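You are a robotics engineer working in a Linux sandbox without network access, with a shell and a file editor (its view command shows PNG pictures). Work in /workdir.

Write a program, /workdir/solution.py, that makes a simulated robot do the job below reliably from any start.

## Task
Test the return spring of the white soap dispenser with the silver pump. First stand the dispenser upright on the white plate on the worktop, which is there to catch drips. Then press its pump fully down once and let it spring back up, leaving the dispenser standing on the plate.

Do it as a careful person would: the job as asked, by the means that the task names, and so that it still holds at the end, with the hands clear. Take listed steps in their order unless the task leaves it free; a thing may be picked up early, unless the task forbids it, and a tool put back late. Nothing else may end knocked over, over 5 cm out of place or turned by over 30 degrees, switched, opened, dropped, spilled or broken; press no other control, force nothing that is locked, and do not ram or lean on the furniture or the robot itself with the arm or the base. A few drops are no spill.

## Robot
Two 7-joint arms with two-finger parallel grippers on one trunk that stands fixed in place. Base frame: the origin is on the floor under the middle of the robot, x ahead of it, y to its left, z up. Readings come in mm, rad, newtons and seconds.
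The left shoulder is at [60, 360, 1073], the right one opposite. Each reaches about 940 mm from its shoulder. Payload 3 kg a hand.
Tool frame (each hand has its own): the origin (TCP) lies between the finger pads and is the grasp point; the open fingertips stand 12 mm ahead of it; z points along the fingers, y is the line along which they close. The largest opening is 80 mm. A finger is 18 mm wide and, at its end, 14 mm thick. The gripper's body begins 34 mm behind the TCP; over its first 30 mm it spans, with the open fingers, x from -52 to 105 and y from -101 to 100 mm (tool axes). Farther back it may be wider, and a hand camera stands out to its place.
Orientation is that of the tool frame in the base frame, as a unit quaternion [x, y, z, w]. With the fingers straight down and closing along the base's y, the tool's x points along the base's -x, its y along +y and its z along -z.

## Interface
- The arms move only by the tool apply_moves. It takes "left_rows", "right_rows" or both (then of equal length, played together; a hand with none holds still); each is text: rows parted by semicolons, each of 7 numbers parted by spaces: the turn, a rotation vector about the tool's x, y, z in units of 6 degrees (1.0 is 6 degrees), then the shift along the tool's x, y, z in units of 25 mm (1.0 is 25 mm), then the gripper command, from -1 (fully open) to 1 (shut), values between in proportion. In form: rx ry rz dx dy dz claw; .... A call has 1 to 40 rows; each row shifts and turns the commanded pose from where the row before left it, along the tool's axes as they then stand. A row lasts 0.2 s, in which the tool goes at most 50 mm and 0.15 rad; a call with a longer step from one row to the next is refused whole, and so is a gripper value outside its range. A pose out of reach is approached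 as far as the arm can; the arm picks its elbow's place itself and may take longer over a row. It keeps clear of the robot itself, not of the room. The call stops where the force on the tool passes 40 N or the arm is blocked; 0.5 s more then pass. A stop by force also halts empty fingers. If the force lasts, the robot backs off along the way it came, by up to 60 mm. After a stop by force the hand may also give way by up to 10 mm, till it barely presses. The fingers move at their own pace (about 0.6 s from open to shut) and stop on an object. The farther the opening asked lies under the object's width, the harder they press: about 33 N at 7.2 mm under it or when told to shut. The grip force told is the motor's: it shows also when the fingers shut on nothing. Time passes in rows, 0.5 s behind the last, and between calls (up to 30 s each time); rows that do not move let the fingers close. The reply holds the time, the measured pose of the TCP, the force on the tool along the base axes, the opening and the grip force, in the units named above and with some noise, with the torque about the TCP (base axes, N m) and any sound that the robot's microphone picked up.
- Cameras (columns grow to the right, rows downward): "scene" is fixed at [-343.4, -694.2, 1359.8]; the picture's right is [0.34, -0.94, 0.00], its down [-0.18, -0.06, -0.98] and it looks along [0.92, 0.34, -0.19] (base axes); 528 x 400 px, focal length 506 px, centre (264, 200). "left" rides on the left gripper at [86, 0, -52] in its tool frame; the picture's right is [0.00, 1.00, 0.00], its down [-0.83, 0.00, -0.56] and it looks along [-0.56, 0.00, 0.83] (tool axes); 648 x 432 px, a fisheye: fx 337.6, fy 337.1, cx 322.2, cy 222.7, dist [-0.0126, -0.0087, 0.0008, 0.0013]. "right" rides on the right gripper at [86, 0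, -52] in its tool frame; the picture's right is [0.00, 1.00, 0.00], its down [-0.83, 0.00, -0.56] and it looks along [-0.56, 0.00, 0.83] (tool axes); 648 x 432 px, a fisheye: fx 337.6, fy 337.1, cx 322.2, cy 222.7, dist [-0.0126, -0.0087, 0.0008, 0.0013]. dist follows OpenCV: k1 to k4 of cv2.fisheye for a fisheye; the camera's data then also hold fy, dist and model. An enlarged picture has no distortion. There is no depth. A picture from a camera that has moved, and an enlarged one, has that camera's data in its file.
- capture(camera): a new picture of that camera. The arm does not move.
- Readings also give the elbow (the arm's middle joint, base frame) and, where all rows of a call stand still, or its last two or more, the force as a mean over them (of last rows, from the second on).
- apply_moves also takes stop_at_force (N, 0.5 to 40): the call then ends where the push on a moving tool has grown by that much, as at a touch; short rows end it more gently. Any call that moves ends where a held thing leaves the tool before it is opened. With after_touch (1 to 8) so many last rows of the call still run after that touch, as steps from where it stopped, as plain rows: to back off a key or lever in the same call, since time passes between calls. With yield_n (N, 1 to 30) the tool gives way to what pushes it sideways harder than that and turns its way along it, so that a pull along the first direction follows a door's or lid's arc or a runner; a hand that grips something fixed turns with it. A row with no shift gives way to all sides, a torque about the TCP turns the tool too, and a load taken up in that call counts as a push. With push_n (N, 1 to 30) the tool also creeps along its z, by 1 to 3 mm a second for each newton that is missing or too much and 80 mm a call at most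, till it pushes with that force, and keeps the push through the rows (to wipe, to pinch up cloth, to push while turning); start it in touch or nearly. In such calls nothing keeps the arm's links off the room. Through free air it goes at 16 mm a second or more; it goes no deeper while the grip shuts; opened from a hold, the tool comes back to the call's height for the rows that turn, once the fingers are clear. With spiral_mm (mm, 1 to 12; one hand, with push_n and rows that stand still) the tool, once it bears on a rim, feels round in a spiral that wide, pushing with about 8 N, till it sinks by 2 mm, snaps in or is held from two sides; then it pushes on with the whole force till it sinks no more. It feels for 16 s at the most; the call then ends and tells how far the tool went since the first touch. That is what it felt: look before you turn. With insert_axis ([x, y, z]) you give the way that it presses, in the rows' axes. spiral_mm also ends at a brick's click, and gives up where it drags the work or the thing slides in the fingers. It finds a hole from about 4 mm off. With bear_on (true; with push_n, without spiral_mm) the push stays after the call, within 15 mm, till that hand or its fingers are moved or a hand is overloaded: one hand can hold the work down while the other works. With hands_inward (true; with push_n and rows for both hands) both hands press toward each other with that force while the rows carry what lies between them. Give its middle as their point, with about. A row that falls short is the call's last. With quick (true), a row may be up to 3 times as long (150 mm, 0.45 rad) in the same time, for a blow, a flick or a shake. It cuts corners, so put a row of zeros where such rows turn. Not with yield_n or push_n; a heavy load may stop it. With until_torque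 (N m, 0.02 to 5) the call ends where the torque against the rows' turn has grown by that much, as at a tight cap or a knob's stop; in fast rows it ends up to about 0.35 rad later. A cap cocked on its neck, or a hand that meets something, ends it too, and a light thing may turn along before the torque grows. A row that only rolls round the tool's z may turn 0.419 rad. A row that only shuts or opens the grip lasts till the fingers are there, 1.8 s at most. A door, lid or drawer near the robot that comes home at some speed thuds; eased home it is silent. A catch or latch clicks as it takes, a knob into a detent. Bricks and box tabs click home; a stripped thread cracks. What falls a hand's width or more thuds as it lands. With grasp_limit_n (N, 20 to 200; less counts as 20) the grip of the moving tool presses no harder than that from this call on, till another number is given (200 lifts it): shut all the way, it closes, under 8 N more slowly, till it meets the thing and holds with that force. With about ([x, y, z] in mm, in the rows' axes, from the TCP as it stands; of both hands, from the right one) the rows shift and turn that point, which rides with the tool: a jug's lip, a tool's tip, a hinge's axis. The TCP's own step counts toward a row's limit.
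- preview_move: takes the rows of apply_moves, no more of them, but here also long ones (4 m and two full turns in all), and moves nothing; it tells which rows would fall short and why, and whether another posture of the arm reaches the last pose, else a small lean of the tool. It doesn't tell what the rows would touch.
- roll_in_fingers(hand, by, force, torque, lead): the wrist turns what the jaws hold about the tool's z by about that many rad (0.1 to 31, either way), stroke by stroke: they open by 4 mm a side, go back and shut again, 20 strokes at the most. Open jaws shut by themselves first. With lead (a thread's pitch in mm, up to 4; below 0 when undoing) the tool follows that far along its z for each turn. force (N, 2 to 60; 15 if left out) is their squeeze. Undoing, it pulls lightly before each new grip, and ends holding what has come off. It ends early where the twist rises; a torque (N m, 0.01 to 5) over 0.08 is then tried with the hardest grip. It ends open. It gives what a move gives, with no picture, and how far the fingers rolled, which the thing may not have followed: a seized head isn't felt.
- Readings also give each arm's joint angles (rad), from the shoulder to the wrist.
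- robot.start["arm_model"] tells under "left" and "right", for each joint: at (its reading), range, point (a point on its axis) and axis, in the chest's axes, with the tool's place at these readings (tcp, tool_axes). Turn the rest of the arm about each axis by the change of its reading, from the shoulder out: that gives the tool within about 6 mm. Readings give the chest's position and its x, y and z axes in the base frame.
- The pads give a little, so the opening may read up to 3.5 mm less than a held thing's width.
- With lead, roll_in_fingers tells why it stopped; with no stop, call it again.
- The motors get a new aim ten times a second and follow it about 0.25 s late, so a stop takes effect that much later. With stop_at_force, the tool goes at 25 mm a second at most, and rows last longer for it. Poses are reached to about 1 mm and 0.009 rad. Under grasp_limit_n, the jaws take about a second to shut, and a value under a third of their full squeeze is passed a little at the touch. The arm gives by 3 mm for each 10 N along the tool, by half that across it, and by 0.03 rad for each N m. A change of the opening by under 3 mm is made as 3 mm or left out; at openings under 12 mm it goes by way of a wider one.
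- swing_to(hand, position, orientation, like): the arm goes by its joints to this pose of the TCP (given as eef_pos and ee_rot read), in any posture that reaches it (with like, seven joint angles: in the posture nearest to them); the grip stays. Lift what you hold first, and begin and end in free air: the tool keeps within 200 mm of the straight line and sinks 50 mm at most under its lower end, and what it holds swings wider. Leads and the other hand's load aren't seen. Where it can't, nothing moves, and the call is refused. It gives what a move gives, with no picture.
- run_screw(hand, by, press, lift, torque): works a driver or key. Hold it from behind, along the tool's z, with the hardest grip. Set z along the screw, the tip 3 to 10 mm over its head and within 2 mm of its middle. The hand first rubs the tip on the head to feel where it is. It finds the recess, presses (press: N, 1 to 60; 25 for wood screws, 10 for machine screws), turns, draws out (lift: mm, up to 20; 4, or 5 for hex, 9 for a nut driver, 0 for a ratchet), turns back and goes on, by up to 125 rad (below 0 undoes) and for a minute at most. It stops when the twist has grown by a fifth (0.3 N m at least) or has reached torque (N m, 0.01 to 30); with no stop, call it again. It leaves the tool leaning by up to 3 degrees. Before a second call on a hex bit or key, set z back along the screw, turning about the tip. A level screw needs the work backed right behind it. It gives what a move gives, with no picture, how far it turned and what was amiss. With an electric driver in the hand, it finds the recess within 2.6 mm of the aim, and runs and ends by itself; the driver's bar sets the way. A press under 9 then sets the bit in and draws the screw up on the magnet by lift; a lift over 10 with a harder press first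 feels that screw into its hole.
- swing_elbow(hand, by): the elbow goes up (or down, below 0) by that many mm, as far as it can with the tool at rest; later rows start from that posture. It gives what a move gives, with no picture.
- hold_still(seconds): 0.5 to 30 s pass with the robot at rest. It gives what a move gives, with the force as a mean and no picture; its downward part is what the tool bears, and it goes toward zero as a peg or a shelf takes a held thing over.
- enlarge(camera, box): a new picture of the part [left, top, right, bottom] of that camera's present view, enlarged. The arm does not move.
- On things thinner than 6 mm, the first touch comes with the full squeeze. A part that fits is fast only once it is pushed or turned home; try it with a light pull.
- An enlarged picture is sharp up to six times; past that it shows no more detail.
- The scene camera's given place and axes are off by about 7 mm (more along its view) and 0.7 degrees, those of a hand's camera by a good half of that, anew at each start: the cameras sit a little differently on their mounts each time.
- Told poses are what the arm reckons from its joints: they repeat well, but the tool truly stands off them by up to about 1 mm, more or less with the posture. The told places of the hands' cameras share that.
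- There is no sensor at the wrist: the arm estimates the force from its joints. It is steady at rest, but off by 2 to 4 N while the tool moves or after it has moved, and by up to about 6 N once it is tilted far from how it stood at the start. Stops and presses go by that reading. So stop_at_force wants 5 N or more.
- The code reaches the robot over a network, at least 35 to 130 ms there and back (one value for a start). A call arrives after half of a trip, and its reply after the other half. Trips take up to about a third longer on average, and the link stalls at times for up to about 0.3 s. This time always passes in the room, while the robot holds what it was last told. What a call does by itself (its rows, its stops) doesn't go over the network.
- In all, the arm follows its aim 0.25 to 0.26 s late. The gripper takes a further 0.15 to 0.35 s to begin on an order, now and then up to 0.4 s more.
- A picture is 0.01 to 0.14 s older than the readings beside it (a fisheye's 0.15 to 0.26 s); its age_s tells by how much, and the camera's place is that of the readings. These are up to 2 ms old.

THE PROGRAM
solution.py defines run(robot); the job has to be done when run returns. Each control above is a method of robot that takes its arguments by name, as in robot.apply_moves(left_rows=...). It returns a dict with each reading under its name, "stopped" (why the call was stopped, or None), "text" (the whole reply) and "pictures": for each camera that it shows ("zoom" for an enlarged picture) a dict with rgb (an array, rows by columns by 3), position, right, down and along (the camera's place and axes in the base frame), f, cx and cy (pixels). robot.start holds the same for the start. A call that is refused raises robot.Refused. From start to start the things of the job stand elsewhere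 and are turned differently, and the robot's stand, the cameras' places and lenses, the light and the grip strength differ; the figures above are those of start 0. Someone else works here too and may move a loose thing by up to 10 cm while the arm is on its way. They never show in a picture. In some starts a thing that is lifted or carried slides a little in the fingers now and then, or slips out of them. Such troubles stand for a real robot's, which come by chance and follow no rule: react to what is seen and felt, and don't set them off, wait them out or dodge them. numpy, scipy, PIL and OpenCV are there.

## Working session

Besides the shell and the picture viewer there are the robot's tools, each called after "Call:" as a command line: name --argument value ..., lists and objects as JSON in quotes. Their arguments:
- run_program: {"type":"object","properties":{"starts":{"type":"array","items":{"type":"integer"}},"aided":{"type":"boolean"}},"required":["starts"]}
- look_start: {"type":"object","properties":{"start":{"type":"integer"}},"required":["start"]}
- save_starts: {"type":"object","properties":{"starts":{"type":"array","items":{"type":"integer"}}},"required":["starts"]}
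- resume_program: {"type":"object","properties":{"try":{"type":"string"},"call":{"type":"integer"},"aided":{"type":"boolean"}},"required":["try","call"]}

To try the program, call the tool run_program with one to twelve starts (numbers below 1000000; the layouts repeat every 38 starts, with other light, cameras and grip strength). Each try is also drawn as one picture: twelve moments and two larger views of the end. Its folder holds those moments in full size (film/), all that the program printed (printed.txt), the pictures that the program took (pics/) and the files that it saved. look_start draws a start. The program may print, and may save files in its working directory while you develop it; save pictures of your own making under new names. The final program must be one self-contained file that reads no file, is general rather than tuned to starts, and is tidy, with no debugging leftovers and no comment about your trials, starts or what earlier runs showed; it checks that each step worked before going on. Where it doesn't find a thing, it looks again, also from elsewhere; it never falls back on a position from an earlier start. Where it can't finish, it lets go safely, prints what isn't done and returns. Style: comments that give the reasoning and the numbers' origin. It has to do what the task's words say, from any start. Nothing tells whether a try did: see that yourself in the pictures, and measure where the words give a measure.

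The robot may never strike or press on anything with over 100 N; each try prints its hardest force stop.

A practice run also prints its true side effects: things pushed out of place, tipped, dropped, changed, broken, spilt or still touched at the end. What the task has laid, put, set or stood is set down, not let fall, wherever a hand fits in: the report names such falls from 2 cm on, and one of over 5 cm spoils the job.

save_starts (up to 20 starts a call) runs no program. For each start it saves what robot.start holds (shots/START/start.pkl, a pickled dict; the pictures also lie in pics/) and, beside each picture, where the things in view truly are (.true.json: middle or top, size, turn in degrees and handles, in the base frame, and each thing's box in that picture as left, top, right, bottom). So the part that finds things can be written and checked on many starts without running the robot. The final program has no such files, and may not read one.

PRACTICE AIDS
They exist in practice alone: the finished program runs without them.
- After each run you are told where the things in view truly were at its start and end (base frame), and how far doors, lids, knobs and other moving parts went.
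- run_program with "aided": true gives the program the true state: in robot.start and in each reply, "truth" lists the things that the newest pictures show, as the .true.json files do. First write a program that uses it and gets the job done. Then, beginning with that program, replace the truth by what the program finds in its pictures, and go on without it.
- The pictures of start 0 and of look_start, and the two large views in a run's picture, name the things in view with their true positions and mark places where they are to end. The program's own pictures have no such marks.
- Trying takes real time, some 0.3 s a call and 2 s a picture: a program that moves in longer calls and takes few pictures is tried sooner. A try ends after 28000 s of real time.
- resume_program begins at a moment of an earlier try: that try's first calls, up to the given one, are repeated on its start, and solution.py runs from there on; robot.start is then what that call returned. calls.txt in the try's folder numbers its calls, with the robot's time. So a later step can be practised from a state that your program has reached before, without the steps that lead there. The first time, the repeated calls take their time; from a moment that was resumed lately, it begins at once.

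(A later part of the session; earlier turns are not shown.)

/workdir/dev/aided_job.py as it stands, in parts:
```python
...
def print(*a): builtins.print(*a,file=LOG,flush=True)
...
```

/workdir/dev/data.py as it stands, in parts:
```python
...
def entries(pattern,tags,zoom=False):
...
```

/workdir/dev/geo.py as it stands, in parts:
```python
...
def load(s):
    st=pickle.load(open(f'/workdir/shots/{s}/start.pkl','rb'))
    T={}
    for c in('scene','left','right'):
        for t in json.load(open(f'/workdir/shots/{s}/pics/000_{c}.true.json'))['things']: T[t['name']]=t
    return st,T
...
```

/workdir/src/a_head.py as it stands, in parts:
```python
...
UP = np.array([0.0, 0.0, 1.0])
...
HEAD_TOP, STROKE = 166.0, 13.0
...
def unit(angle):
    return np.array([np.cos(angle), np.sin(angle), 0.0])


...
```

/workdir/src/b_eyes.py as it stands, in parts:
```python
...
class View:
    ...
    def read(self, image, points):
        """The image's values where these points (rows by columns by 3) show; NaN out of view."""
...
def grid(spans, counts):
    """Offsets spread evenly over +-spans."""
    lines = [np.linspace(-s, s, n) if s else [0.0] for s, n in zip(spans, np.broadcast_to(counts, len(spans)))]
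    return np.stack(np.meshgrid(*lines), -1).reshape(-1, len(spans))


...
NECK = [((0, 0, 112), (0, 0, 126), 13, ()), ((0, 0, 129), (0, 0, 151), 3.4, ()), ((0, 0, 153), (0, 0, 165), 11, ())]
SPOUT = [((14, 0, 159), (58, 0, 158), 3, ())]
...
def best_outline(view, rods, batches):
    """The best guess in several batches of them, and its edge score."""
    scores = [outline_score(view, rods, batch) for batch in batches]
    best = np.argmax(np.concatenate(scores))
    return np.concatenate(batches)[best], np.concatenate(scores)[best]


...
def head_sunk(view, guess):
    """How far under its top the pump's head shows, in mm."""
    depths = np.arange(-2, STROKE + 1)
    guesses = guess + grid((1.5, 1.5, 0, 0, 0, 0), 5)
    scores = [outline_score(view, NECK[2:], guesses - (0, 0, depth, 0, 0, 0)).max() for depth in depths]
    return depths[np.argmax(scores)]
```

```bash
cd /workdir && cat src/f_job.py
```

```text
# ---------------------------------------------------------------- the job

class Job:
    def __init__(self, robot):
        self.robot = robot
        readings = dict(robot.start)
        self.hands = {side: Hand(robot, readings, side) for side in SHOULDER}
        self.kitchen = None
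        self.plate = None      # the middle of the plate's well
        self.dispenser = None  # the middle of its foot, its heading, pitch and roll
        self.on_plate = self.pressed = False
        self.spent = set()

    def do(self):
        self.find_kitchen()
        for _ in range(ROUNDS):
            self.find_plate()
            self.find_dispenser()
            self.on_plate = np.linalg.norm((self.dispenser[:3] - self.plate)[:2]) < CENTRED
            if not self.on_plate:
                self.carry()
            elif not self.pressed:
                self.press()
            else:
                return
        raise Trouble(f"{ROUNDS} rounds were not enough")

    # ------------------------------------------------------------ finding

    def find_kitchen(self):
        views = [View(self.robot.start["pictures"][side], hand.shift) for side, hand in self.hands.items()]
        self.kitchen = find_kitchen(views)
        for inward in (0.2, 0.7, -0.3):
            if self.kitchen is None:
                for hand in self.hands.values():
                    hand.go(park_pose(hand.side) + (0, 0, 0, INWARD[hand.side] * inward, 0, 0))
                self.kitchen = find_kitchen([hand.look() for hand in self.hands.values()])
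        if self.kitchen is None:
            raise Trouble("the worktop with the hob isn't seen")

    def nearest_hand(self, point):
        return min(self.hands.values(), key=lambda hand: np.linalg.norm(point - SHOULDER[hand.side]))

    def bring_out(self, hand, pose, posture):
        """Only one arm is over the worktop at a time, so that neither hinders the other."""
        for other in self.hands.values():
            if other is not hand:
                other.park(self.kitchen)
        if hand.fly(self.kitchen, pose, posture):
            return True
        hand.park(self.kitchen)
        return hand.fly(self.kitchen, pose, posture)

    def views(self, last, sweep=()):
        """Pictures from above: of a thing's last place from three sides, then along the worktop."""
        aims = [] if last is None else [(last[:3], inward) for inward in SURVEY_INWARDS]
        aims += [(self.kitchen.to_base((80, v, WORKTOP)), inward) for inward in SURVEY_INWARDS for v in sweep]
        for point, inward in aims:
            hand = self.nearest_hand(point)
            for back in (130, 230):
                pose = survey_pose(hand.side, point, inward, back)
                posture = hand.arm.easiest(pose, self.kitchen)
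                if posture is not None and self.bring_out(hand, pose, posture):
                    yield hand, point, hand.look()
                    break

    def find_plate(self):
        for _, point, view in self.views(self.plate, SWEEP):
            middle, score = fit_plate(view, point, 190)
            note("plate", middle, score)
            if score > PLATE_SEEN:
                self.plate = middle
                return
        raise Trouble("the plate isn't seen")

    def find_dispenser(self):
        inner = np.vstack([ring(30, z, 8) for z in (4, 40, 72, 106)])
        outer = np.array([(0, y, z) for y in (-56, 56) for z in (10, 40, 70, 100)]
                         + [(x, y, z) for x, z in ((52, 0), (-52, 110)) for y in (-30, -15, 15, 30)])
        for hand, _, view in self.views(self.dispenser, SWEEP[::-1]):
            last = [] if self.dispenser is None else [self.dispenser[:3]]
            for spot in chain(last, white_spots(view, self.kitchen, inner, outer)):
                guess = np.array([*spot[:2], self.kitchen.level(spot, self.plate), 0, 0, 0])
                guess, score = fit_standing(view, guess, 16, np.pi / 4)
                note("disp", guess, score)
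                if score > WORTH_A_ZOOM:
                    guess, score = fit_standing(hand.zoom(view, guess[:3] + 90 * UP, 130), guess, 10, np.pi / 4)
                    note("disp", guess, score)
                    if score > DISPENSER_SEEN:
                        self.dispenser = guess
                        return
        raise Trouble("the dispenser isn't seen standing")

    def find_spout(self):
        """Turn the dispenser's heading to its spout's; the square body leaves four to choose from."""
        scores = np.zeros(4)
        for hand, point, view in self.views(self.dispenser):
            view = hand.zoom(view, point + 90 * UP, 130)
            guess = still_there(view, self.dispenser, 0.15)
            if guess is None:
                return False
            self.dispenser = guess
            scores += spout_scores(view, guess)
            note("spout", scores)
            if scores.max() > max(0.1, 2 * np.sort(scores)[-2]):
                break
        self.dispenser[3] += np.argmax(scores) * np.pi / 2
        return True

    # ------------------------------------------------------------ carrying

    def carry(self):
        """One try at taking the dispenser to the plate, or to where an arm can take it on from."""
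        if not self.find_spout():
            return
        foot, spout = self.dispenser[:3], self.dispenser[3]
        arms = [hand.arm for hand in self.hands.values()]
        for carry in chain.from_iterable(plans(arms, grip, self.kitchen, self.plate, foot, spout, self.spent)[:12]
                                         for grip in (BY_BODY, BY_EDGE, BY_SPOUT)):
            hand = self.hands[carry.side]
            hand.grip = carry.grip
            path = way_in(hand.side, hand.grip, foot, carry.way[0, 3])
            note("plan", carry.side + str(carry.grip.back), carry.cost, carry.end, np.degrees(carry.inward))
            if self.bring_out(hand, path[0], carry.posture) and hand.can_follow([*path, *carry.way, *carry.way_out]):
                break
        else:
            raise Trouble("no arm can take the dispenser where it stands")
        if self.close_in(hand, carry):
            hand.set_claw(SHUT)
            if hand.holds:
                self.haul(hand, carry)
            self.let_go(hand)

    def close_in(self, hand, carry):
        """Bring the open fingers round the body. It would tip before a push is felt, so look at each step."""
        guess = np.array([*self.dispenser[:3], carry.way[0, 3], 0, 0])
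        trail = []
        for share in (1 / 3, 2 / 3, 1, 1.43, 2):
            view = hand.look()
            note("close", share)
            guess = still_there(view, guess, 0 if trail else 0.08)
            if guess is None:
                break
            self.dispenser = guess
            trail.append(hand.pose)
            pose = [np.interp(share, (0, 1, 2), line) for line in np.transpose(way_in(hand.side, hand.grip, guess[:3], guess[3]))]
            if not hand.go(np.array(pose), step=5, turn=0.05, stop_at_force=8):
                self.spent.add(carry.key)
                break
        else:
            return True
        hand.go(*trail[::-1], step=15)
        return False

    def haul(self, hand, carry):
        """Float the held dispenser to the carry's end and set it down; after a mishap, on a flat place."""
        way = way_between(hand.side, hand.grip, self.kitchen, self.plate, self.dispenser[:3], self.dispenser[3],
                          carry.end, carry.inward)[1:]
        gripped = 0.0 if hand.grip is BY_SPOUT else foot_drop(hand.look(), hand.held)
        note("gripped", gripped)
        if gripped is None:
            return
        slide = 0.0
        for index in range(len(way)):
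            arrived, slide = self.leg(hand, way[index], gripped, slide)
            back, onward = way[:index][::-1], way[index:]
            if not hand.holds:
                return
            if slide > MOST_SLIDE:
                nearest = min(back, onward, key=lambda poses: [*(self.over_flat(hand, p) for p in poses), True].index(True))
                return self.put_aside(hand, [] if self.over_flat(hand, hand.pose) else nearest, slide)
            if not arrived:
                self.spent.add(carry.key)
                return self.put_aside(hand, back, slide)
        if carry.end is not self.plate:
            self.spent.add(carry.key)
        if (carry.end is self.plate and plate_moved(hand.look(), self.plate)
                or self.set_down(hand, slide) > 5 and self.slide(hand, gripped) < slide + 3):
            self.put_aside(hand, way[::-1], slide, PLATE_RADIUS + FOOT_RADIUS + MOVED_BY)

    def slide(self, hand, gripped):
        """How far the body has slid down in the fingers; with its foot out of sight, all the way."""
        if hand.grip is BY_SPOUT:
            return 0.0
        guess = hand.held
        drop = foot_drop(hand.look(), guess, gripped)
        note("haul", 0, not hand.touched, drop, gripped)
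        if drop is None:
            return max(guess[2] - self.kitchen.level(guess[:3], self.plate), FLOAT)
        return max(drop - gripped, 0.0)

    def leg(self, hand, pose, gripped, slide):
        """Carry to the next pose; whether the hand got there, and how far the body has slid by now."""
        for _ in range(4):
            arrived = hand.go(raised(pose, slide), step=5, turn=0.03, stop_at_force=6)
            slide = self.slide(hand, gripped)
            if arrived or slide > MOST_SLIDE or not hand.holds:
                break
        else:
            note("stuck", 0)
        return arrived, slide

    def over_flat(self, hand, pose, off_plate=0.0):
        foot = hand.grip.held(pose)[:3]
        return (self.kitchen.level(foot, self.plate, FOOT_RADIUS) is not None
                and np.linalg.norm(foot - self.plate) >= off_plate)

    def put_aside(self, hand, poses, slide, off_plate=0.0):
        """Follow these poses to the first flat place, and set the dispenser down there."""
        note("aside", len(poses), slide)
        for pose in poses:
            pose = raised(pose, max(slide - MOST_SLIDE, 0))
            for goal in (raised(hand.pose, max(pose[2] - hand.pose[2], 0)), pose):
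                hand.go(goal, step=8, turn=0.05)
                if not hand.holds:
                    return
            if self.over_flat(hand, pose, off_plate) and np.isfinite(self.set_down(hand, slide)):
                return
        self.set_down(hand, slide)

    def set_down(self, hand, slide=0.0):
        """Lower the dispenser till it bears; how much too high that was (infinite if it didn't bear)."""
        foot = hand.held[:3]
        expected = hand.pose[2] + self.kitchen.level(foot, self.plate) + slide - foot[2]
        lowest = raised(hand.pose, WORKTOP - 6 - foot[2])
        for _ in range(3):
            hand.go(lowest, step=3, stop_at_force=7)
            if hand.pose[2] < expected + 4:
                break
        note("down", hand.pose[2] - expected, hand.touched)
        return hand.pose[2] - expected if hand.touched else np.inf

    def let_go(self, hand):
        """Open, and leave the way that the fingers come in."""
        hand.set_claw(OPEN)
        self.dispenser = hand.held
        _, clear, _ = way = way_in(hand.side, hand.grip, self.dispenser[:3], self.dispenser[3])
        hand.go(clear, step=10)
        hand.go(way[0], step=20)

    # ------------------------------------------------------------ pressing

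    def press(self):
        """Press the pump's head with the shut fingertips, straight down, and let it come up again."""
        hand = self.nearest_hand(self.dispenser[:3])
        for heading, tilt, posture in presses(hand.arm, self.kitchen, self.dispenser[:3])[:6]:
            touch = touch_pose(self.dispenser[:3], heading, tilt)
            note("pressplan", touch)
            if (self.bring_out(hand, raised(touch, 60), posture)
                    and hand.can_follow([raised(touch, -STROKE - 5)])):
                break
        else:
            raise Trouble("no arm reaches the pump")
        for height in (34, 8):
            view = hand.look()
            note("prepress")
            guess = still_there(view, self.dispenser, 0.08)
            if guess is None:
                hand.go(raised(touch, 60))
                return
            self.dispenser = guess
            touch = touch_pose(guess[:3], heading, tilt)
            hand.go(raised(touch, height), step=5, stop_at_force=8)
        hand.set_claw(SHUT)
        depth = self.stroke(hand, touch)
        note("stroke", depth)
        hand.go(raised(touch, 8), step=3)
        hand.go(raised(touch, 60), step=15)
        hand.set_claw(OPEN)
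        if depth is not None:
            self.pressed = True
            if depth < STROKE - 4:
                raise Trouble(f"the pump went down by only {depth:.0f} of its {STROKE:.0f} mm")
            sunk = head_sunk(hand.look(), self.dispenser)
            note("sunk", sunk)
            if sunk > STROKE / 2:
                raise Trouble("the pump has not sprung back up")

    def stroke(self, hand, touch):
        """Push in 2 mm steps till the pump bottoms; how deep that was, or None if nothing was met."""
        depths = [-np.inf] * 2
        while depths[-1] < STROKE + 6 and len(depths) < 40:
            stopped = hand.play([touch, raised(touch, -2)])
            depths.append(touch[2] - hand.pose[2])
            if stopped or (depths[-1] > STROKE - 4 and depths[-1] - depths[-3] < 0.6):
                return max(depths)
        return None

    def withdraw(self):
        """Leave nothing in the fingers and both hands well clear."""
        for hand in self.hands.values():
            if hand.holds:
                self.set_down(hand)
                self.let_go(hand)
            if self.kitchen is not None:
                hand.park(self.kitchen)


def run(robot):
    job = Job(robot)
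    try:
        job.do()
        print("Done: the dispenser stands on the plate; its pump was pressed once and sprang back.")
    except (Trouble, robot.Refused) as why:
        left = ["standing the dispenser on the plate"] * (not job.on_plate) + ["pressing the pump"] * (not job.pressed)
        print(f"Not done: {' and '.join(left) or 'the last check'}: {why}.")
    job.withdraw()
```

```bash
cd /workdir && cat dev/t_close2.py dev/data.py dev/t_v.py dev/t_pump.py; ls runs | tail -30; sed -n 1,400p runs/020_start132/log.txt | awk '$1>=90 && $1<=112 || /#/' | sed -n 1,140p | tail -70
```

```text
exec(open('/workdir/dev/data.py').read())
S=[];cur=None
for e in entries('0[12]*',('close',)):
    if e['name']<'015': continue
    sh=e['notes'][0][1]; 
    if len(e['notes'])<2: continue
    g,sc,riv=e['notes'][1][1:]
    if sh<0.4: S.append([])
    v=e['view']; v.rgb=v.rgb.astype(np.uint8); del v.log,v.grey
    S[-1].append(dict(name=e['name'],n=e['n'],share=sh,view=v,D=e['D'],g=g,sc=sc,riv=riv))
pickle.dump(S,open('/tmp/close.pkl','wb'))
for k in range(5):
    E=np.array([[(s[k]['g']-s[k]['D'])[:2]@unit(s[k]['g'][3]+a)[:2] for a in(0,np.pi/2)] for s in S if len(s)==5])
    print(k,len(E),'along',E[:,0].mean().round(1),E[:,0].std().round(1),np.abs(E[:,0]).max().round(1),'lat',E[:,1].std().round(1),np.sort(np.abs(E[:,1]))[-4:].round(1))
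H=np.array([np.degrees((s[4]['g'][3]-s[4]['D'][3]+np.pi/4)%(np.pi/2)-np.pi/4) for s in S if len(s)==5]); print('head',H.std(),np.sort(np.abs(H))[-5:])
ims=[]
for s in S:
    if s[0]['name']=='020_start132' and 97<s[0]['n']<100:
        for e in s[2:]:
            v=e['view']; ims.append(draw(v,place(outline(BODY+NECK,e['g'],v)[0],e['g'])[0][::2],k=.8)[::-1,::-1])
cv2.imwrite('/workdir/pics/z.png',np.hstack(ims)[...,::-1])
import pickle,glob,sys,time
sys.path.insert(0,"/workdir/dev")
for f in('a_head','b_eyes','c_room'): exec(open(f'/workdir/src/{f}.py').read())
np.set_printoptions(suppress=True,linewidth=200,precision=2)
def entries(pattern,tags,zoom=False):
    for d in sorted(glob.glob('/workdir/runs/'+pattern)):
        try: L=pickle.load(open(d+'/log.pkl','rb'))
        except Exception: continue
        sh={s:mount_shift(L[0]['pictures'][s]) for s in SHOULDER}; side=None
        K=find_kitchen([View(L[0]['pictures'][s],sh[s]) for s in SHOULDER])
        for e in L[1:]:
            c=list(e['pictures'])[0]
            if c in SHOULDER: side=c; base=e['pictures'][c]
            if c=='scene' or (tags and e.get('tag') not in tags) or (c=='zoom')!=zoom: continue
            v=View(e['pictures'][c]); v.position=v.position+sh[side]@View(base).axes
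            t=e['truth'].get('soap dispenser'); p=e['truth'].get('side plate')
            e.update(name=d.split('/')[-1],side=side,view=v,K=K,D=np.array([*t['centre'][:2],t['centre'][2]-64,np.radians(t['yaw']-90),0,0]),tilt=t['tilt'],P=np.array(p['centre'][:2]) if p else None)
            yield e
def draw(v,pts,col=(255,0,0),im=None,k=2):
    if im is None: im=cv2.resize(np.clip(v.rgb*150/np.percentile(v.rgb,85),0,255).astype(np.uint8),None,fx=k,fy=k,interpolation=cv2.INTER_CUBIC)
    for x,y in (v.project(pts).reshape(-1,2)+.5)*k-.5: cv2.circle(im,(int(round(x)),int(round(y))),1,col,-1)
    return im
def starts(rng=range(28)):
    sys.path.insert(0,'/workdir/dev'); from geo import load
    for s in rng:
        st,T=load(s); V={c:View(st['pictures'][c],mount_shift(st['pictures'][c])) for c in SHOULDER}; K=find_kitchen(list(V.values()))
        t=T.get('soap dispenser'); p=T.get('side plate')
        for c,v in V.items():
            yield dict(name=f'shot{s}',tag='start_'+c,side=c,view=v,K=K,st=st,tilt=0,D=np.array([*t['centre'][:2],t['centre'][2]-64,np.radians(t['yaw']-90),0,0]),P=np.array(p['centre'][:2]))
def vis(v,pts): return np.isfinite(v.read(v.grey,np.asarray(pts,float)[None])).mean()
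def pose_from(position, axes, near_heading):
    heading, roll, pitch = Rotation.from_matrix(axes).as_euler("ZXY")
    return np.array([*position, near_heading + wrap(heading - near_heading), wrap(pitch - np.pi / 2), roll])
exec(open('/workdir/dev/data.py').read())
ims=[]
def show(e): 
    g=e['D']; pts=place(outline(BODY+NECK,g,e['view'])[0],g)[0][::3]
    ims.append(draw(e['view'],pts,k=.8)[::-1,::-1])
for e in entries('020_start136',('prepress','sunk')): show(e)
for e in list(entries('020_start134',('disp',)))[1:4]: show(e)
cv2.imwrite('/workdir/pics/z.png',np.vstack([np.hstack(ims[:3]),np.hstack(ims[3:6])])[...,::-1])
import re,glob,ast,numpy as np
for d in sorted(glob.glob('/workdir/runs/01[2-9]*')+glob.glob('/workdir/runs/0[2-9]*')):
    try: T=open(d+'/log.txt').read().split('\n')
    except Exception: continue
    R=[]
    for l in T:
        if '# prepress' in l: R=[]
        if '# stroke' in l: 
            F=np.array([r[0] for r in R[3:]]); F=F-F[0]
            print(d[-11:],' '.join(f'{f:.0f}' for f in np.linalg.norm(F,axis=1)[3:]),'| side',np.linalg.norm(F[:,:2],axis=1).max().round(),'tilt',max(r[1] for r in R)); break
        m=re.match(r'\d+ apply .* F (\[.*?\]) gap .*D \[.*?\] \S+ (\S+) P',l)
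        if m: R.append((ast.literal_eval(m[1]),m[2]))
015_start41
015_start43
015_start47
015_start48
015_start78
016_start42
016_start43
016_start44
016_start45
016_start46
016_start48
016_start52
016_start53
017_start48
017_start53
018_start47
018_start53
018_start59
019_start54
019_start55
019_start57
020_start123
020_start124
020_start125
020_start126
020_start127
020_start132
020_start134
020_start136
020_start139
103 apply 186.8 r [663.8, -607.1, 1034.4] F [1.3, -1.5, 0.0] gap 80.0 | D [650.0, -680.0, 974.0] -102.0 0 P [726.0, 325.0] pump -0.0  
104 captu 186.8 r [663.8, -607.1, 1034.4] F [1.3, -1.5, 0.0] gap 80.0 | D [650.0, -680.0, 974.0] -102.0 0 P [726.0, 325.0] pump -0.0  
  # close 1.43
  # still [657.4, -679.3, 910.0, -99.9, 0.0, 0.0] 0.31 0.25
105 apply 189.4 r [666.4, -628.9, 1017.8] F [0.3, 1.4, -1.3] gap 80.0 | D [650.0, -680.0, 974.0] -102.0 0 P [726.0, 325.0] pump -0.0  
106 captu 189.4 r [666.4, -628.9, 1017.8] F [0.3, 1.4, -1.3] gap 80.0 | D [650.0, -680.0, 974.0] -102.0 0 P [726.0, 325.0] pump -0.0  
  # close 2
  # still [650.5, -681.4, 910.0, -99.9, 0.0, 0.0] 0.34 0.16
107 apply 192.6 r [653.6, -664.8, 995.3] F [1.5, 1.0, -1.2] gap 80.0 | D [637.0, -705.0, 974.0] -80.0 0 P [726.0, 325.0] pump -0.0  
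108 apply 195.0 r [654.1, -665.0, 995.4] F [0.7, 1.4, -1.6] gap 0.0 | D [628.0, -727.0, 974.0] -68.0 0 P [726.0, 325.0] pump -0.0  
109 apply 197.3 r [654.1, -665.0, 995.4] F [0.8, 1.4, -1.6] gap 80.0 | D [628.0, -727.0, 974.0] -68.0 0 P [726.0, 325.0] pump -0.0  
110 apply 199.9 r [664.8, -606.6, 1033.6] F [-1.5, 0.0, -1.1] gap 80.0 | D [628.0, -727.0, 974.0] -68.0 0 P [726.0, 325.0] pump -0.0  
111 apply 202.3 r [589.9, -556.4, 1127.7] F [-1.0, -2.3, -1.9] gap 80.0 | D [628.0, -727.0, 974.0] -68.0 0 P [726.0, 325.0] pump -0.0  
112 swing 204.7 r [562.0, -591.7, 1149.8] F [0.7, -0.4, -0.7] gap 80.0 | D [628.0, -727.0, 974.0] -68.0 0 P [726.0, 325.0] pump -0.0  
  # plate [725.7, 322.45, 917.0] 0.70
  # disp [637.4, -682.7, 910.0, -12.8, 0.0, 0.0] 0.06
  # disp [628.1, -728.9, 910.0, 22.3, 0.0, 0.0] 0.46
  # disp [627.6, -726.8, 910.0, 21.3, 0.0, 0.0] 0.49
  # still [626.0, -726.8, 910.0, 19.8, 0.0, 0.0] 0.42 0.12
  # spout [0.01, 0.0, 0.35, 0.0]
  # plan right17 2.76 [725.7, 322.45, 917.0] -15.00
  # close 0.33
  # still [628.1, -724.6, 910.0, -67.9, 0.0, 0.0] 0.34 0.22
  # close 0.67
  # still [628.1, -725.1, 910.0, -67.9, 0.0, 0.0] 0.46 0.27
  # close 1
  # still [629.7, -728.3, 910.0, -67.9, 0.0, 0.0] 0.42 0.31
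  # close 1.43
  # still [629.7, -728.8, 910.0, -67.9, 0.0, 0.0] 0.41 0.21
  # close 2
  # still [629.2, -735.2, 910.0, -67.9, 0.0, 0.0] 0.30 0.18
  # gripped 4.00
  # haul 0 True 4.25 4.00
  # haul 0 True 4.25 4.00
  # haul 0 True 4.25 4.00
  # haul 0 True 3.50 4.00
  # haul 0 True 3.75 4.00
  # haul 0 True 4.00 4.00
  # haul 0 True 4.00 4.00
  # haul 0 True 4.50 4.00
  # haul 0 True 3.75 4.00
  # haul 0 True 3.50 4.00
  # haul 0 True 3.50 4.00
  # haul 0 True 3.25 4.00
  # haul 0 True 3.25 4.00
  # haul 0 True 3.25 4.00
  # haul 0 True 3.50 4.00
  # haul 0 True 3.75 4.00
  # haul 0 True 3.50 4.00
  # haul 0 True 3.50 4.00
  # haul 0 True 3.50 4.00
  # haul 0 True 3.50 4.00
  # haul 0 True 3.75 4.00
  # haul 0 True 3.50 4.00
  # haul 0 True 3.75 4.00
  # haul 0 True 3.25 4.00
  # haul 0 True 3.25 4.00
  # haul 0 True 4.00 4.00
  # haul 0 True 4.00 4.00
  # haul 0 True 3.75 4.00
  # haul 0 True 4.00 4.00
  # haul 0 True 4.00 4.00
  # haul 0 True 4.25 4.00
  # down 0.91 True
  # plate [722.76, 323.18, 917.0] 0.52
  # disp [718.2, 319.0, 917.0, 30.8, 0.0, 0.0] 0.44
  # disp [718.7, 319.5, 917.0, 32.3, 0.0, 0.0] 0.49
  # pressplan [722.7, 325.6, 1096.1, 56.5, 82.0, 0.0]
  # prepress
  # still [719.2, 318.9, 917.0, 31.3, 0.0, 0.0] 0.54 0.24
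```

```bash
cd /workdir && sed -i 's/v=e\[.view.\]; v.rgb=v.rgb.astype(np.uint8); del v.log,v.grey/v=e["view"]; v.edges; v.rgb=v.rgb.astype(np.uint8); del v.log,v.grey/; s/draw(v,place/draw(flo(v),place/' dev/t_close2.py && sed -i '1a def flo(v): v.rgb=v.rgb.astype(np.float32); return v' dev/t_close2.py && time OMP_NUM_THREADS=1 python dev/t_close2.py
```

```text
0 69 along -1.4 2.5 6.8 lat 1.3 [2.6 2.6 2.7 3.2]
1 69 along -1.2 2.0 4.7 lat 1.3 [2.8 3.  3.2 3.7]
2 69 along -0.8 1.9 4.2 lat 1.3 [2.5 2.6 2.8 3.2]
3 69 along -0.3 1.7 4.8 lat 1.5 [2.4 2.5 2.8 7.2]
4 69 along -0.1 1.9 8.0 lat 1.3 [2.4 2.4 2.5 2.6]
head 0.922489537955629 [1.61 1.81 2.15 2.81 3.56]
real	0m43.978s
user	0m38.603s
sys	0m2.739s
```

View /workdir/pics/z.png

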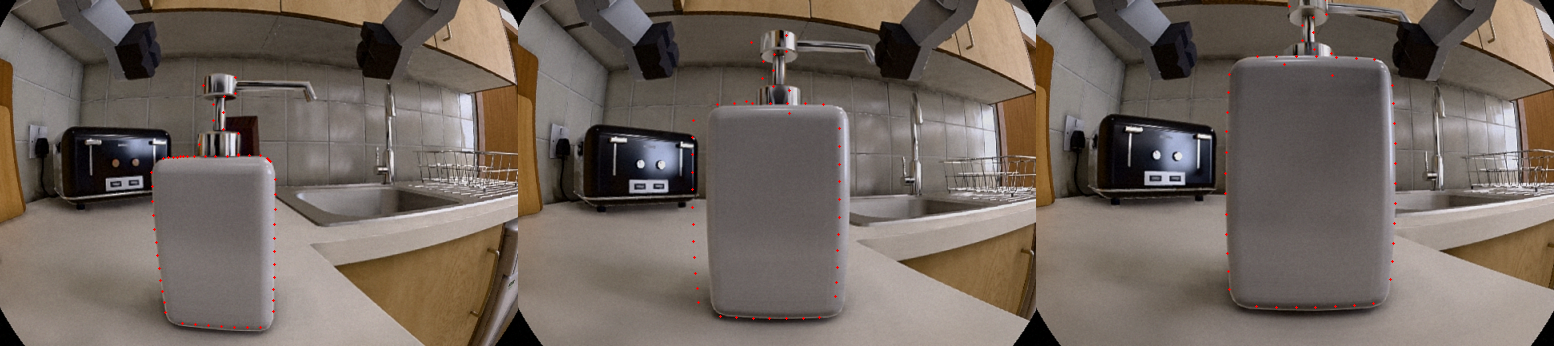

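```bash
cd /workdir && cat > /tmp/m.py <<'E'
exec(open('/workdir/dev/data.py').read())
S=pickle.load(open('/tmp/close.pkl','rb'))
for n in (1,3,5):
  for k in (2,3,4):
    E=np.array([[(np.median([e['g'] for e in s[:k+1]][-n:],0)-s[k]['D'])[:2]@unit(s[k]['g'][3]+a)[:2] for a in(0,np.pi/2)] for s in S if len(s)==5])
    print(n,k,'along',E[:,0].mean().round(1),E[:,0].std().round(1),np.abs(E[:,0]).max().round(1),'lat',E[:,1].std().round(2),np.sort(np.abs(E[:,1]))[-4:].round(1))
E
python /tmp/m.py; OMP_NUM_THREADS=1 python dev/t_v.py; grep -h "pressplan" runs/01[5-9]*/log.txt runs/02*/log.txt | awk '{print $(NF-1)}' | sort | uniq -c
```

```text
1 2 along -0.8 1.9 4.2 lat 1.32 [2.5 2.6 2.8 3.2]
1 3 along -0.3 1.7 4.8 lat 1.53 [2.4 2.5 2.8 7.2]
1 4 along -0.1 1.9 8.0 lat 1.25 [2.4 2.4 2.5 2.6]
3 2 along -1.2 2.0 4.7 lat 1.25 [2.7 2.8 2.8 3.2]
3 3 along -0.8 1.9 4.2 lat 1.31 [2.5 2.6 2.8 3.2]
3 4 along -0.4 1.7 4.3 lat 1.21 [2.3 2.4 2.4 2.8]
5 2 along -1.2 2.0 4.7 lat 1.25 [2.7 2.8 2.8 3.2]
5 3 along -1.0 1.9 4.4 lat 1.26 [2.6 2.6 2.7 3.2]
5 4 along -0.8 1.9 4.2 lat 1.28 [2.5 2.6 2.8 3.2]
      1 60.0,
      5 72.0,
     18 82.0,
```

View /workdir/pics/z.png

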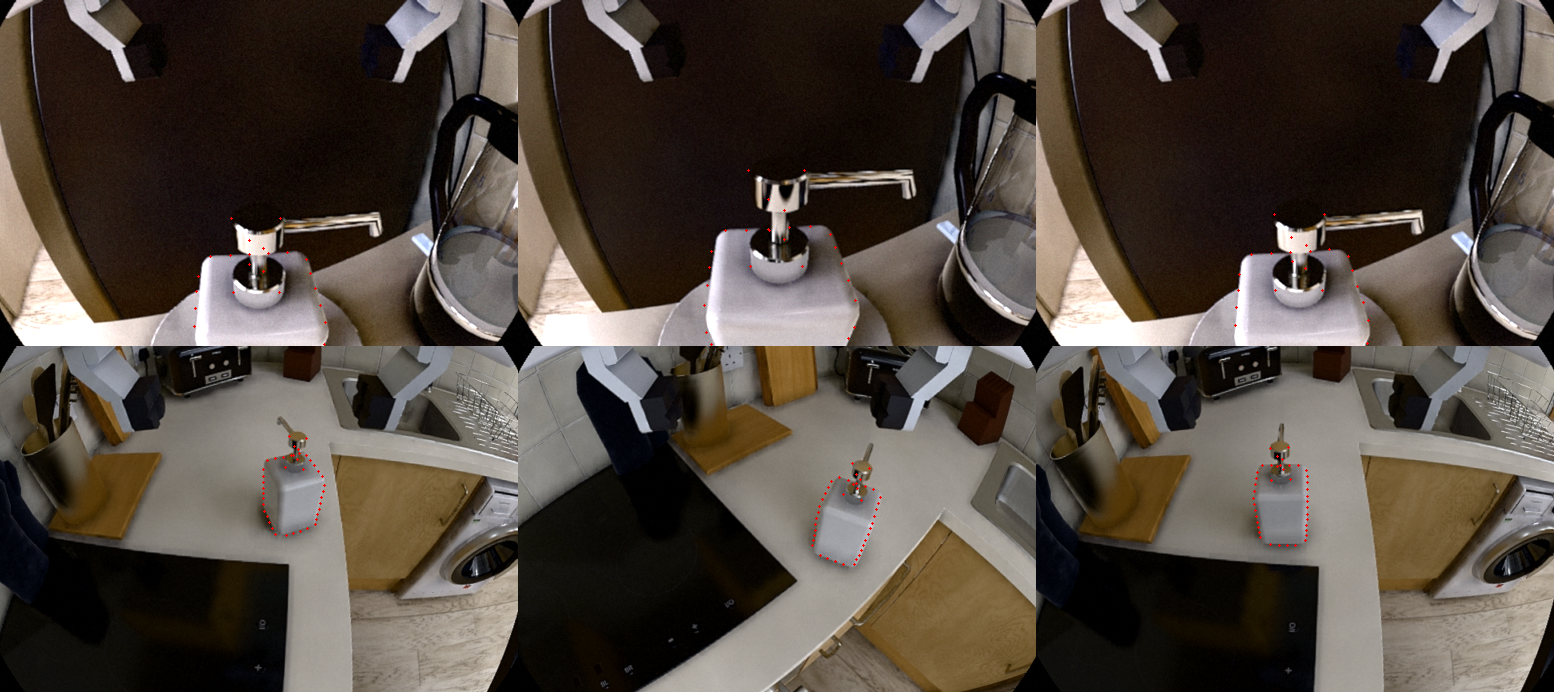

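```bash
cd /workdir && cat > /tmp/m.py <<'E'
exec(open('/workdir/dev/data.py').read())
def sunk2(view, guess):
    batches=[guess+(0,0,-depth,q*np.pi/2,0,0)+grid((1.5,1.5,0,0,0,0),3) for depth in range(-3,int(STROKE)+3) for q in range(4)]
    b,s=best_outline(view,NECK[2:]+SPOUT,batches)
    return guess[2]-b[2],s
last=None
for e in entries('0[12]*',('prepress','sunk')):
    if e['name']<'015': continue
    if e['tag']=='prepress':
        last=e['notes'][1][1]; 
    g=last; up=g+(0,0,13,0,0,0)
    print(e['name'],e['tag'],head_sunk(e['view'],g),head_sunk(e['view'],up),np.round(sunk2(e['view'],g),2),np.round(sunk2(e['view'],up),2))
E
OMP_NUM_THREADS=1 python /tmp/m.py | awk '{printf "%s%s", $0, (NR%3? " | ":"\n")}' | sed 's/prepress/p/g; s/_start/_/g'
```

```text
015_40 p -2.0 10.0 [-1.    0.38] [5.   0.39] | 015_40 p 2.0 10.0 [6.  0.4] [13.    0.39] | 015_40 sunk -2.0 5.0 [3.   0.36] [2.   0.41]
015_41 p 0.0 7.0 [2.   0.39] [15.    0.39] | 015_41 p -2.0 11.0 [1.   0.39] [14.    0.39] | 015_41 sunk -1.0 6.0 [2.   0.41] [15.    0.41]
015_47 p -2.0 4.0 [-3.    0.36] [10.    0.36] | 015_47 p 5.0 9.0 [-1.    0.36] [12.    0.36] | 015_47 sunk -2.0 1.0 [-3.    0.35] [8.   0.36]
015_78 p 0.0 13.0 [1.   0.18] [14.    0.18] | 015_78 p 1.0 13.0 [-3.   0.3] [9.   0.32] | 015_78 sunk 0.0 13.0 [1.  0.2] [14.   0.2]
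016_42 p -1.0 12.0 [-3.    0.37] [10.    0.37] | 016_42 p 2.0 10.0 [-3.    0.34] [10.    0.34] | 016_42 sunk -2.0 11.0 [-3.    0.37] [6.   0.38]
016_43 p -2.0 10.0 [6.   0.34] [7.   0.33] | 016_43 p 5.0 11.0 [-3.    0.37] [3.  0.4] | 016_43 sunk -1.0 7.0 [4.   0.34] [-3.    0.29]
016_44 p -2.0 7.0 [-2.    0.41] [11.    0.41] | 016_44 p -2.0 7.0 [-3.    0.34] [6.   0.36] | 016_44 sunk -2.0 9.0 [-2.    0.46] [11.    0.46]
016_45 p -2.0 11.0 [-2.    0.46] [11.    0.46] | 016_45 p -1.0 10.0 [-2.    0.46] [9.  0.5] | 016_45 sunk -1.0 12.0 [-3.    0.47] [9.   0.49]
016_46 p -2.0 11.0 [-1.    0.38] [12.    0.38] | 016_46 p 6.0 13.0 [-3.    0.52] [9.   0.54] | 016_46 sunk 1.0 13.0 [-3.    0.38] [9.   0.38]
016_52 p -1.0 8.0 [-2.    0.36] [11.    0.36] | 016_52 p -2.0 4.0 [-3.    0.38] [10.    0.38] | 016_52 sunk -1.0 9.0 [-3.   0.4] [10.   0.4]
017_48 p 2.0 9.0 [0.   0.54] [13.    0.54] | 017_48 p -2.0 11.0 [3.   0.58] [13.    0.55] | 017_48 sunk -2.0 11.0 [2.   0.54] [15.    0.54]
017_53 p -2.0 9.0 [-1.   0.4] [12.   0.4] | 017_53 p -1.0 6.0 [-2.    0.43] [11.    0.43] | 017_53 sunk -1.0 12.0 [-2.    0.43] [9.   0.45]
019_54 p -2.0 9.0 [-2.    0.41] [9.   0.42] | 019_54 p 0.0 9.0 [-2.    0.43] [11.    0.43] | 019_54 sunk -2.0 3.0 [2.   0.41] [15.    0.41]
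019_55 p -2.0 5.0 [-3.    0.31] [9.   0.38] | 019_55 p -2.0 10.0 [-2.    0.49] [11.    0.49] | 019_55 sunk -1.0 5.0 [-2.    0.42] [11.    0.42]
019_57 p -2.0 7.0 [0.   0.47] [13.    0.47] | 019_57 p 12.0 12.0 [-1.    0.42] [12.    0.42] | 019_57 sunk 0.0 6.0 [0.   0.41] [13.    0.41]
020_123 p -2.0 8.0 [-3.    0.38] [10.    0.38] | 020_123 p 3.0 10.0 [-2.    0.38] [11.    0.38] | 020_123 sunk -1.0 12.0 [-1.    0.36] [12.    0.36]
020_124 p -2.0 7.0 [-1.    0.55] [12.    0.55] | 020_124 p 1.0 9.0 [1.   0.64] [14.    0.64] | 020_124 sunk -1.0 8.0 [5.   0.61] [13.   0.6]
020_125 p -2.0 6.0 [1.   0.38] [14.    0.38] | 020_125 p 10.0 13.0 [1.   0.53] [14.    0.53] | 020_125 sunk 1.0 7.0 [3.   0.36] [15.    0.35]
020_126 p -1.0 12.0 [-3.    0.27] [9.   0.29] | 020_126 p 1.0 7.0 [-3.    0.31] [6.   0.34] | 020_126 sunk 0.0 13.0 [-3.    0.33] [10.    0.33]
020_127 p 4.0 12.0 [3.   0.48] [14.    0.47] | 020_127 p 5.0 12.0 [3.   0.53] [13.    0.47] | 020_127 sunk 5.0 13.0 [4.   0.53] [13.    0.47]
020_132 p -2.0 10.0 [-3.    0.29] [10.    0.29] | 020_132 p -1.0 10.0 [0.   0.35] [13.    0.35] | 020_132 sunk -2.0 11.0 [-2.    0.31] [11.    0.31]
020_134 p -2.0 6.0 [-2.    0.46] [11.    0.46] | 020_134 p 0.0 9.0 [-1.    0.47] [12.    0.47] | 020_134 sunk -2.0 9.0 [-2.    0.52] [11.    0.52]
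020_136 p 5.0 12.0 [0.   0.58] [13.    0.58] | 020_136 p 4.0 11.0 [1.  0.5] [14.   0.5] | 020_136 sunk 5.0 13.0 [0.   0.56] [13.    0.56]
020_139 p 1.0 13.0 [1.  0.4] [14.   0.4] | 020_139 p 0.0 7.0 [0.   0.33] [13.    0.33] | 020_139 sunk -2.0 11.0 [0.   0.39] [13.    0.39]
```

```bash
cd /workdir && cat > /tmp/m.py <<'E'
exec(open('/workdir/dev/data.py').read())
def sunk3(before, after, foot, fake=0):
    patch = foot + (HEAD_TOP - 7) * UP + grid((10, 10, 0), 20) @ before.axes
    shifts = grid((1.5, 1.5, 0), 5)[:,None] + np.outer(np.arange(-3, STROKE + 3), -UP)
    shifts=shifts.reshape(-1,3)
    old, new = before.read(before.grey, patch[None]), after.read(after.grey, patch + shifts[:, None]+fake*UP)
    d=np.nan_to_num(np.abs(new - old),nan=1).mean(1)
    return -shifts[np.argmin(d), 2], d.min()
L=[]
for e in entries('0[12]*',('prepress','sunk')):
    if e['name']<'015': continue
    L.append(e)
    if e['tag']=='sunk':
        g=L[-2]['notes'][1][1]
        print(e['name'],np.round(sunk3(L[-3]['view'],e['view'],g[:3]),2),np.round(sunk3(L[-3]['view'],e['view'],g[:3],13),2),(e['D']-L[-3]['D'])[:2],(e['view'].position-L[-3]['view'].position).round(1))
E
OMP_NUM_THREADS=1 python /tmp/m.py
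```

```text
015_start40 [1.   0.05] [14.    0.05] [0. 0.] [-1.1 -0.1 -3. ]
015_start41 [2.   0.03] [15.    0.03] [0. 1.] [-0.5 -0.  -1. ]
015_start47 [-0.    0.05] [13.    0.05] [0. 0.] [ 0.  -0.6 -0.9]
015_start78 [-2.    0.09] [11.    0.09] [0. 0.] [-0.8 -1.8 -1.4]
016_start42 [1.   0.05] [14.    0.05] [0. 0.] [ 0.8 -0.2 -4.7]
016_start43 [-1.    0.06] [12.    0.06] [0. 0.] [ 1.1 -0.3 -1.6]
016_start44 [-1.   0.1] [12.   0.1] [0. 0.] [ 3.9 -1.7 -1.5]
016_start45 [-1.    0.09] [12.    0.09] [1. 0.] [-0.9 -0.2 -3.1]
016_start46 [-1.    0.04] [12.    0.04] [0. 0.] [ 0.3 -1.  -3.6]
016_start52 [2.   0.05] [15.    0.05] [ 0. -1.] [ 0.5 -0.3 -4.3]
017_start48 [2.   0.05] [15.    0.05] [0. 1.] [-1.5  1.5 -2.7]
017_start53 [-2.    0.14] [11.    0.14] [0. 0.] [ 1.6 -0.4 -3.6]
019_start54 [4.   0.26] [15.    0.27] [0. 0.] [-1.5 -3.2 -2.4]
019_start55 [-0.    0.06] [13.    0.06] [0. 0.] [-0.6 -2.2 -3.3]
019_start57 [-3.    0.06] [10.    0.06] [ 1. -1.] [ 1.1 -3.3 -2. ]
020_start123 [1.   0.06] [14.    0.06] [0. 0.] [-0.8 -2.1 -0.9]
020_start124 [1.   0.08] [14.    0.08] [0. 0.] [-1.1 -1.9 -1.5]
020_start125 [2.   0.06] [15.    0.06] [0. 0.] [ 2.8 -0.3 -0.4]
020_start126 [-0.    0.07] [13.    0.07] [0. 0.] [-0.9 -1.1 -2.1]
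020_start127 [2.   0.05] [15.    0.05] [0. 0.] [ 0.2 -2.1 -0.8]
020_start132 [-0.    0.07] [13.    0.07] [0. 0.] [-0.4  0.3 -1.5]
020_start134 [3.   0.09] [15.    0.09] [0. 0.] [-0.  -0.9 -2.4]
020_start136 [-0.    0.08] [13.    0.08] [1. 0.] [-0.5  1.7 -2.2]
020_start139 [-2.    0.12] [11.    0.12] [0. 0.] [-0.2 -0.9 -2.7]
```

```bash
cd /workdir && cat > /tmp/m.py <<'E'
exec(open('/workdir/dev/data.py').read())
S=pickle.load(open('/tmp/close.pkl','rb'))
R=[(round(e['sc']-max(.2,e['riv']),2),round(e['sc'],2),round(e['riv'],2),e['name'],e['n'],round(e['share'],1),np.linalg.norm((e['g']-e['D'])[:2]).round()) for s in S for e in s]
R.sort()
for r in R[:36]: print(*r)
E
OMP_NUM_THREADS=1 python /tmp/m.py
```

```text
-0.39 0.02 0.41 020_start139 90 1 104.0
-0.34 0.05 0.38 015_start40 17 1 91.0
-0.34 0.15 0.5 016_start48 19 1 69.0
-0.29 0.09 0.37 015_start48 17 1 54.0
-0.24 0.1 0.35 016_start53 22 1 87.0
-0.19 0.1 0.29 020_start134 23 1 90.0
-0.18 0.19 0.37 020_start124 49 1 79.0
0.05 0.41 0.37 020_start132 23 1 2.0
0.06 0.31 0.25 020_start132 104 1.4 7.0
0.07 0.32 0.25 020_start124 70 1 3.0
0.07 0.35 0.28 020_start125 22 1 2.0
0.08 0.28 0.18 018_start53 21 1.4 1.0
0.08 0.4 0.32 017_start53 63 1 2.0
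0.09 0.29 0.17 020_start132 27 2 5.0
0.09 0.35 0.26 017_start53 23 1 3.0
0.09 0.42 0.33 020_start134 45 1 3.0
0.09 0.43 0.35 020_start139 22 1.4 5.0
0.1 0.3 0.13 018_start47 23 2 2.0
0.1 0.3 0.14 015_start78 15 0.7 2.0
0.1 0.3 0.15 018_start53 23 2 1.0
0.1 0.3 0.17 018_start59 23 2 2.0
0.1 0.3 0.18 017_start53 27 2 1.0
0.1 0.3 0.18 020_start132 133 2 8.0
0.1 0.3 0.19 015_start40 15 0.7 1.0
0.1 0.33 0.23 020_start125 20 0.7 2.0
0.1 0.36 0.26 020_start124 16 0.7 2.0
0.1 0.39 0.29 020_start126 22 1 1.0
0.11 0.32 0.21 016_start45 23 2 2.0
0.11 0.34 0.24 020_start124 47 0.7 9.0
0.11 0.4 0.29 020_start124 66 0.3 4.0
0.12 0.32 0.17 015_start78 21 2 2.0
0.12 0.32 0.19 015_start78 17 1 2.0
0.12 0.34 0.22 020_start132 125 0.3 2.0
0.12 0.39 0.27 020_start124 72 1.4 3.0
0.12 0.4 0.28 020_start124 18 1 2.0
0.12 0.42 0.31 020_start132 129 1 2.0
```

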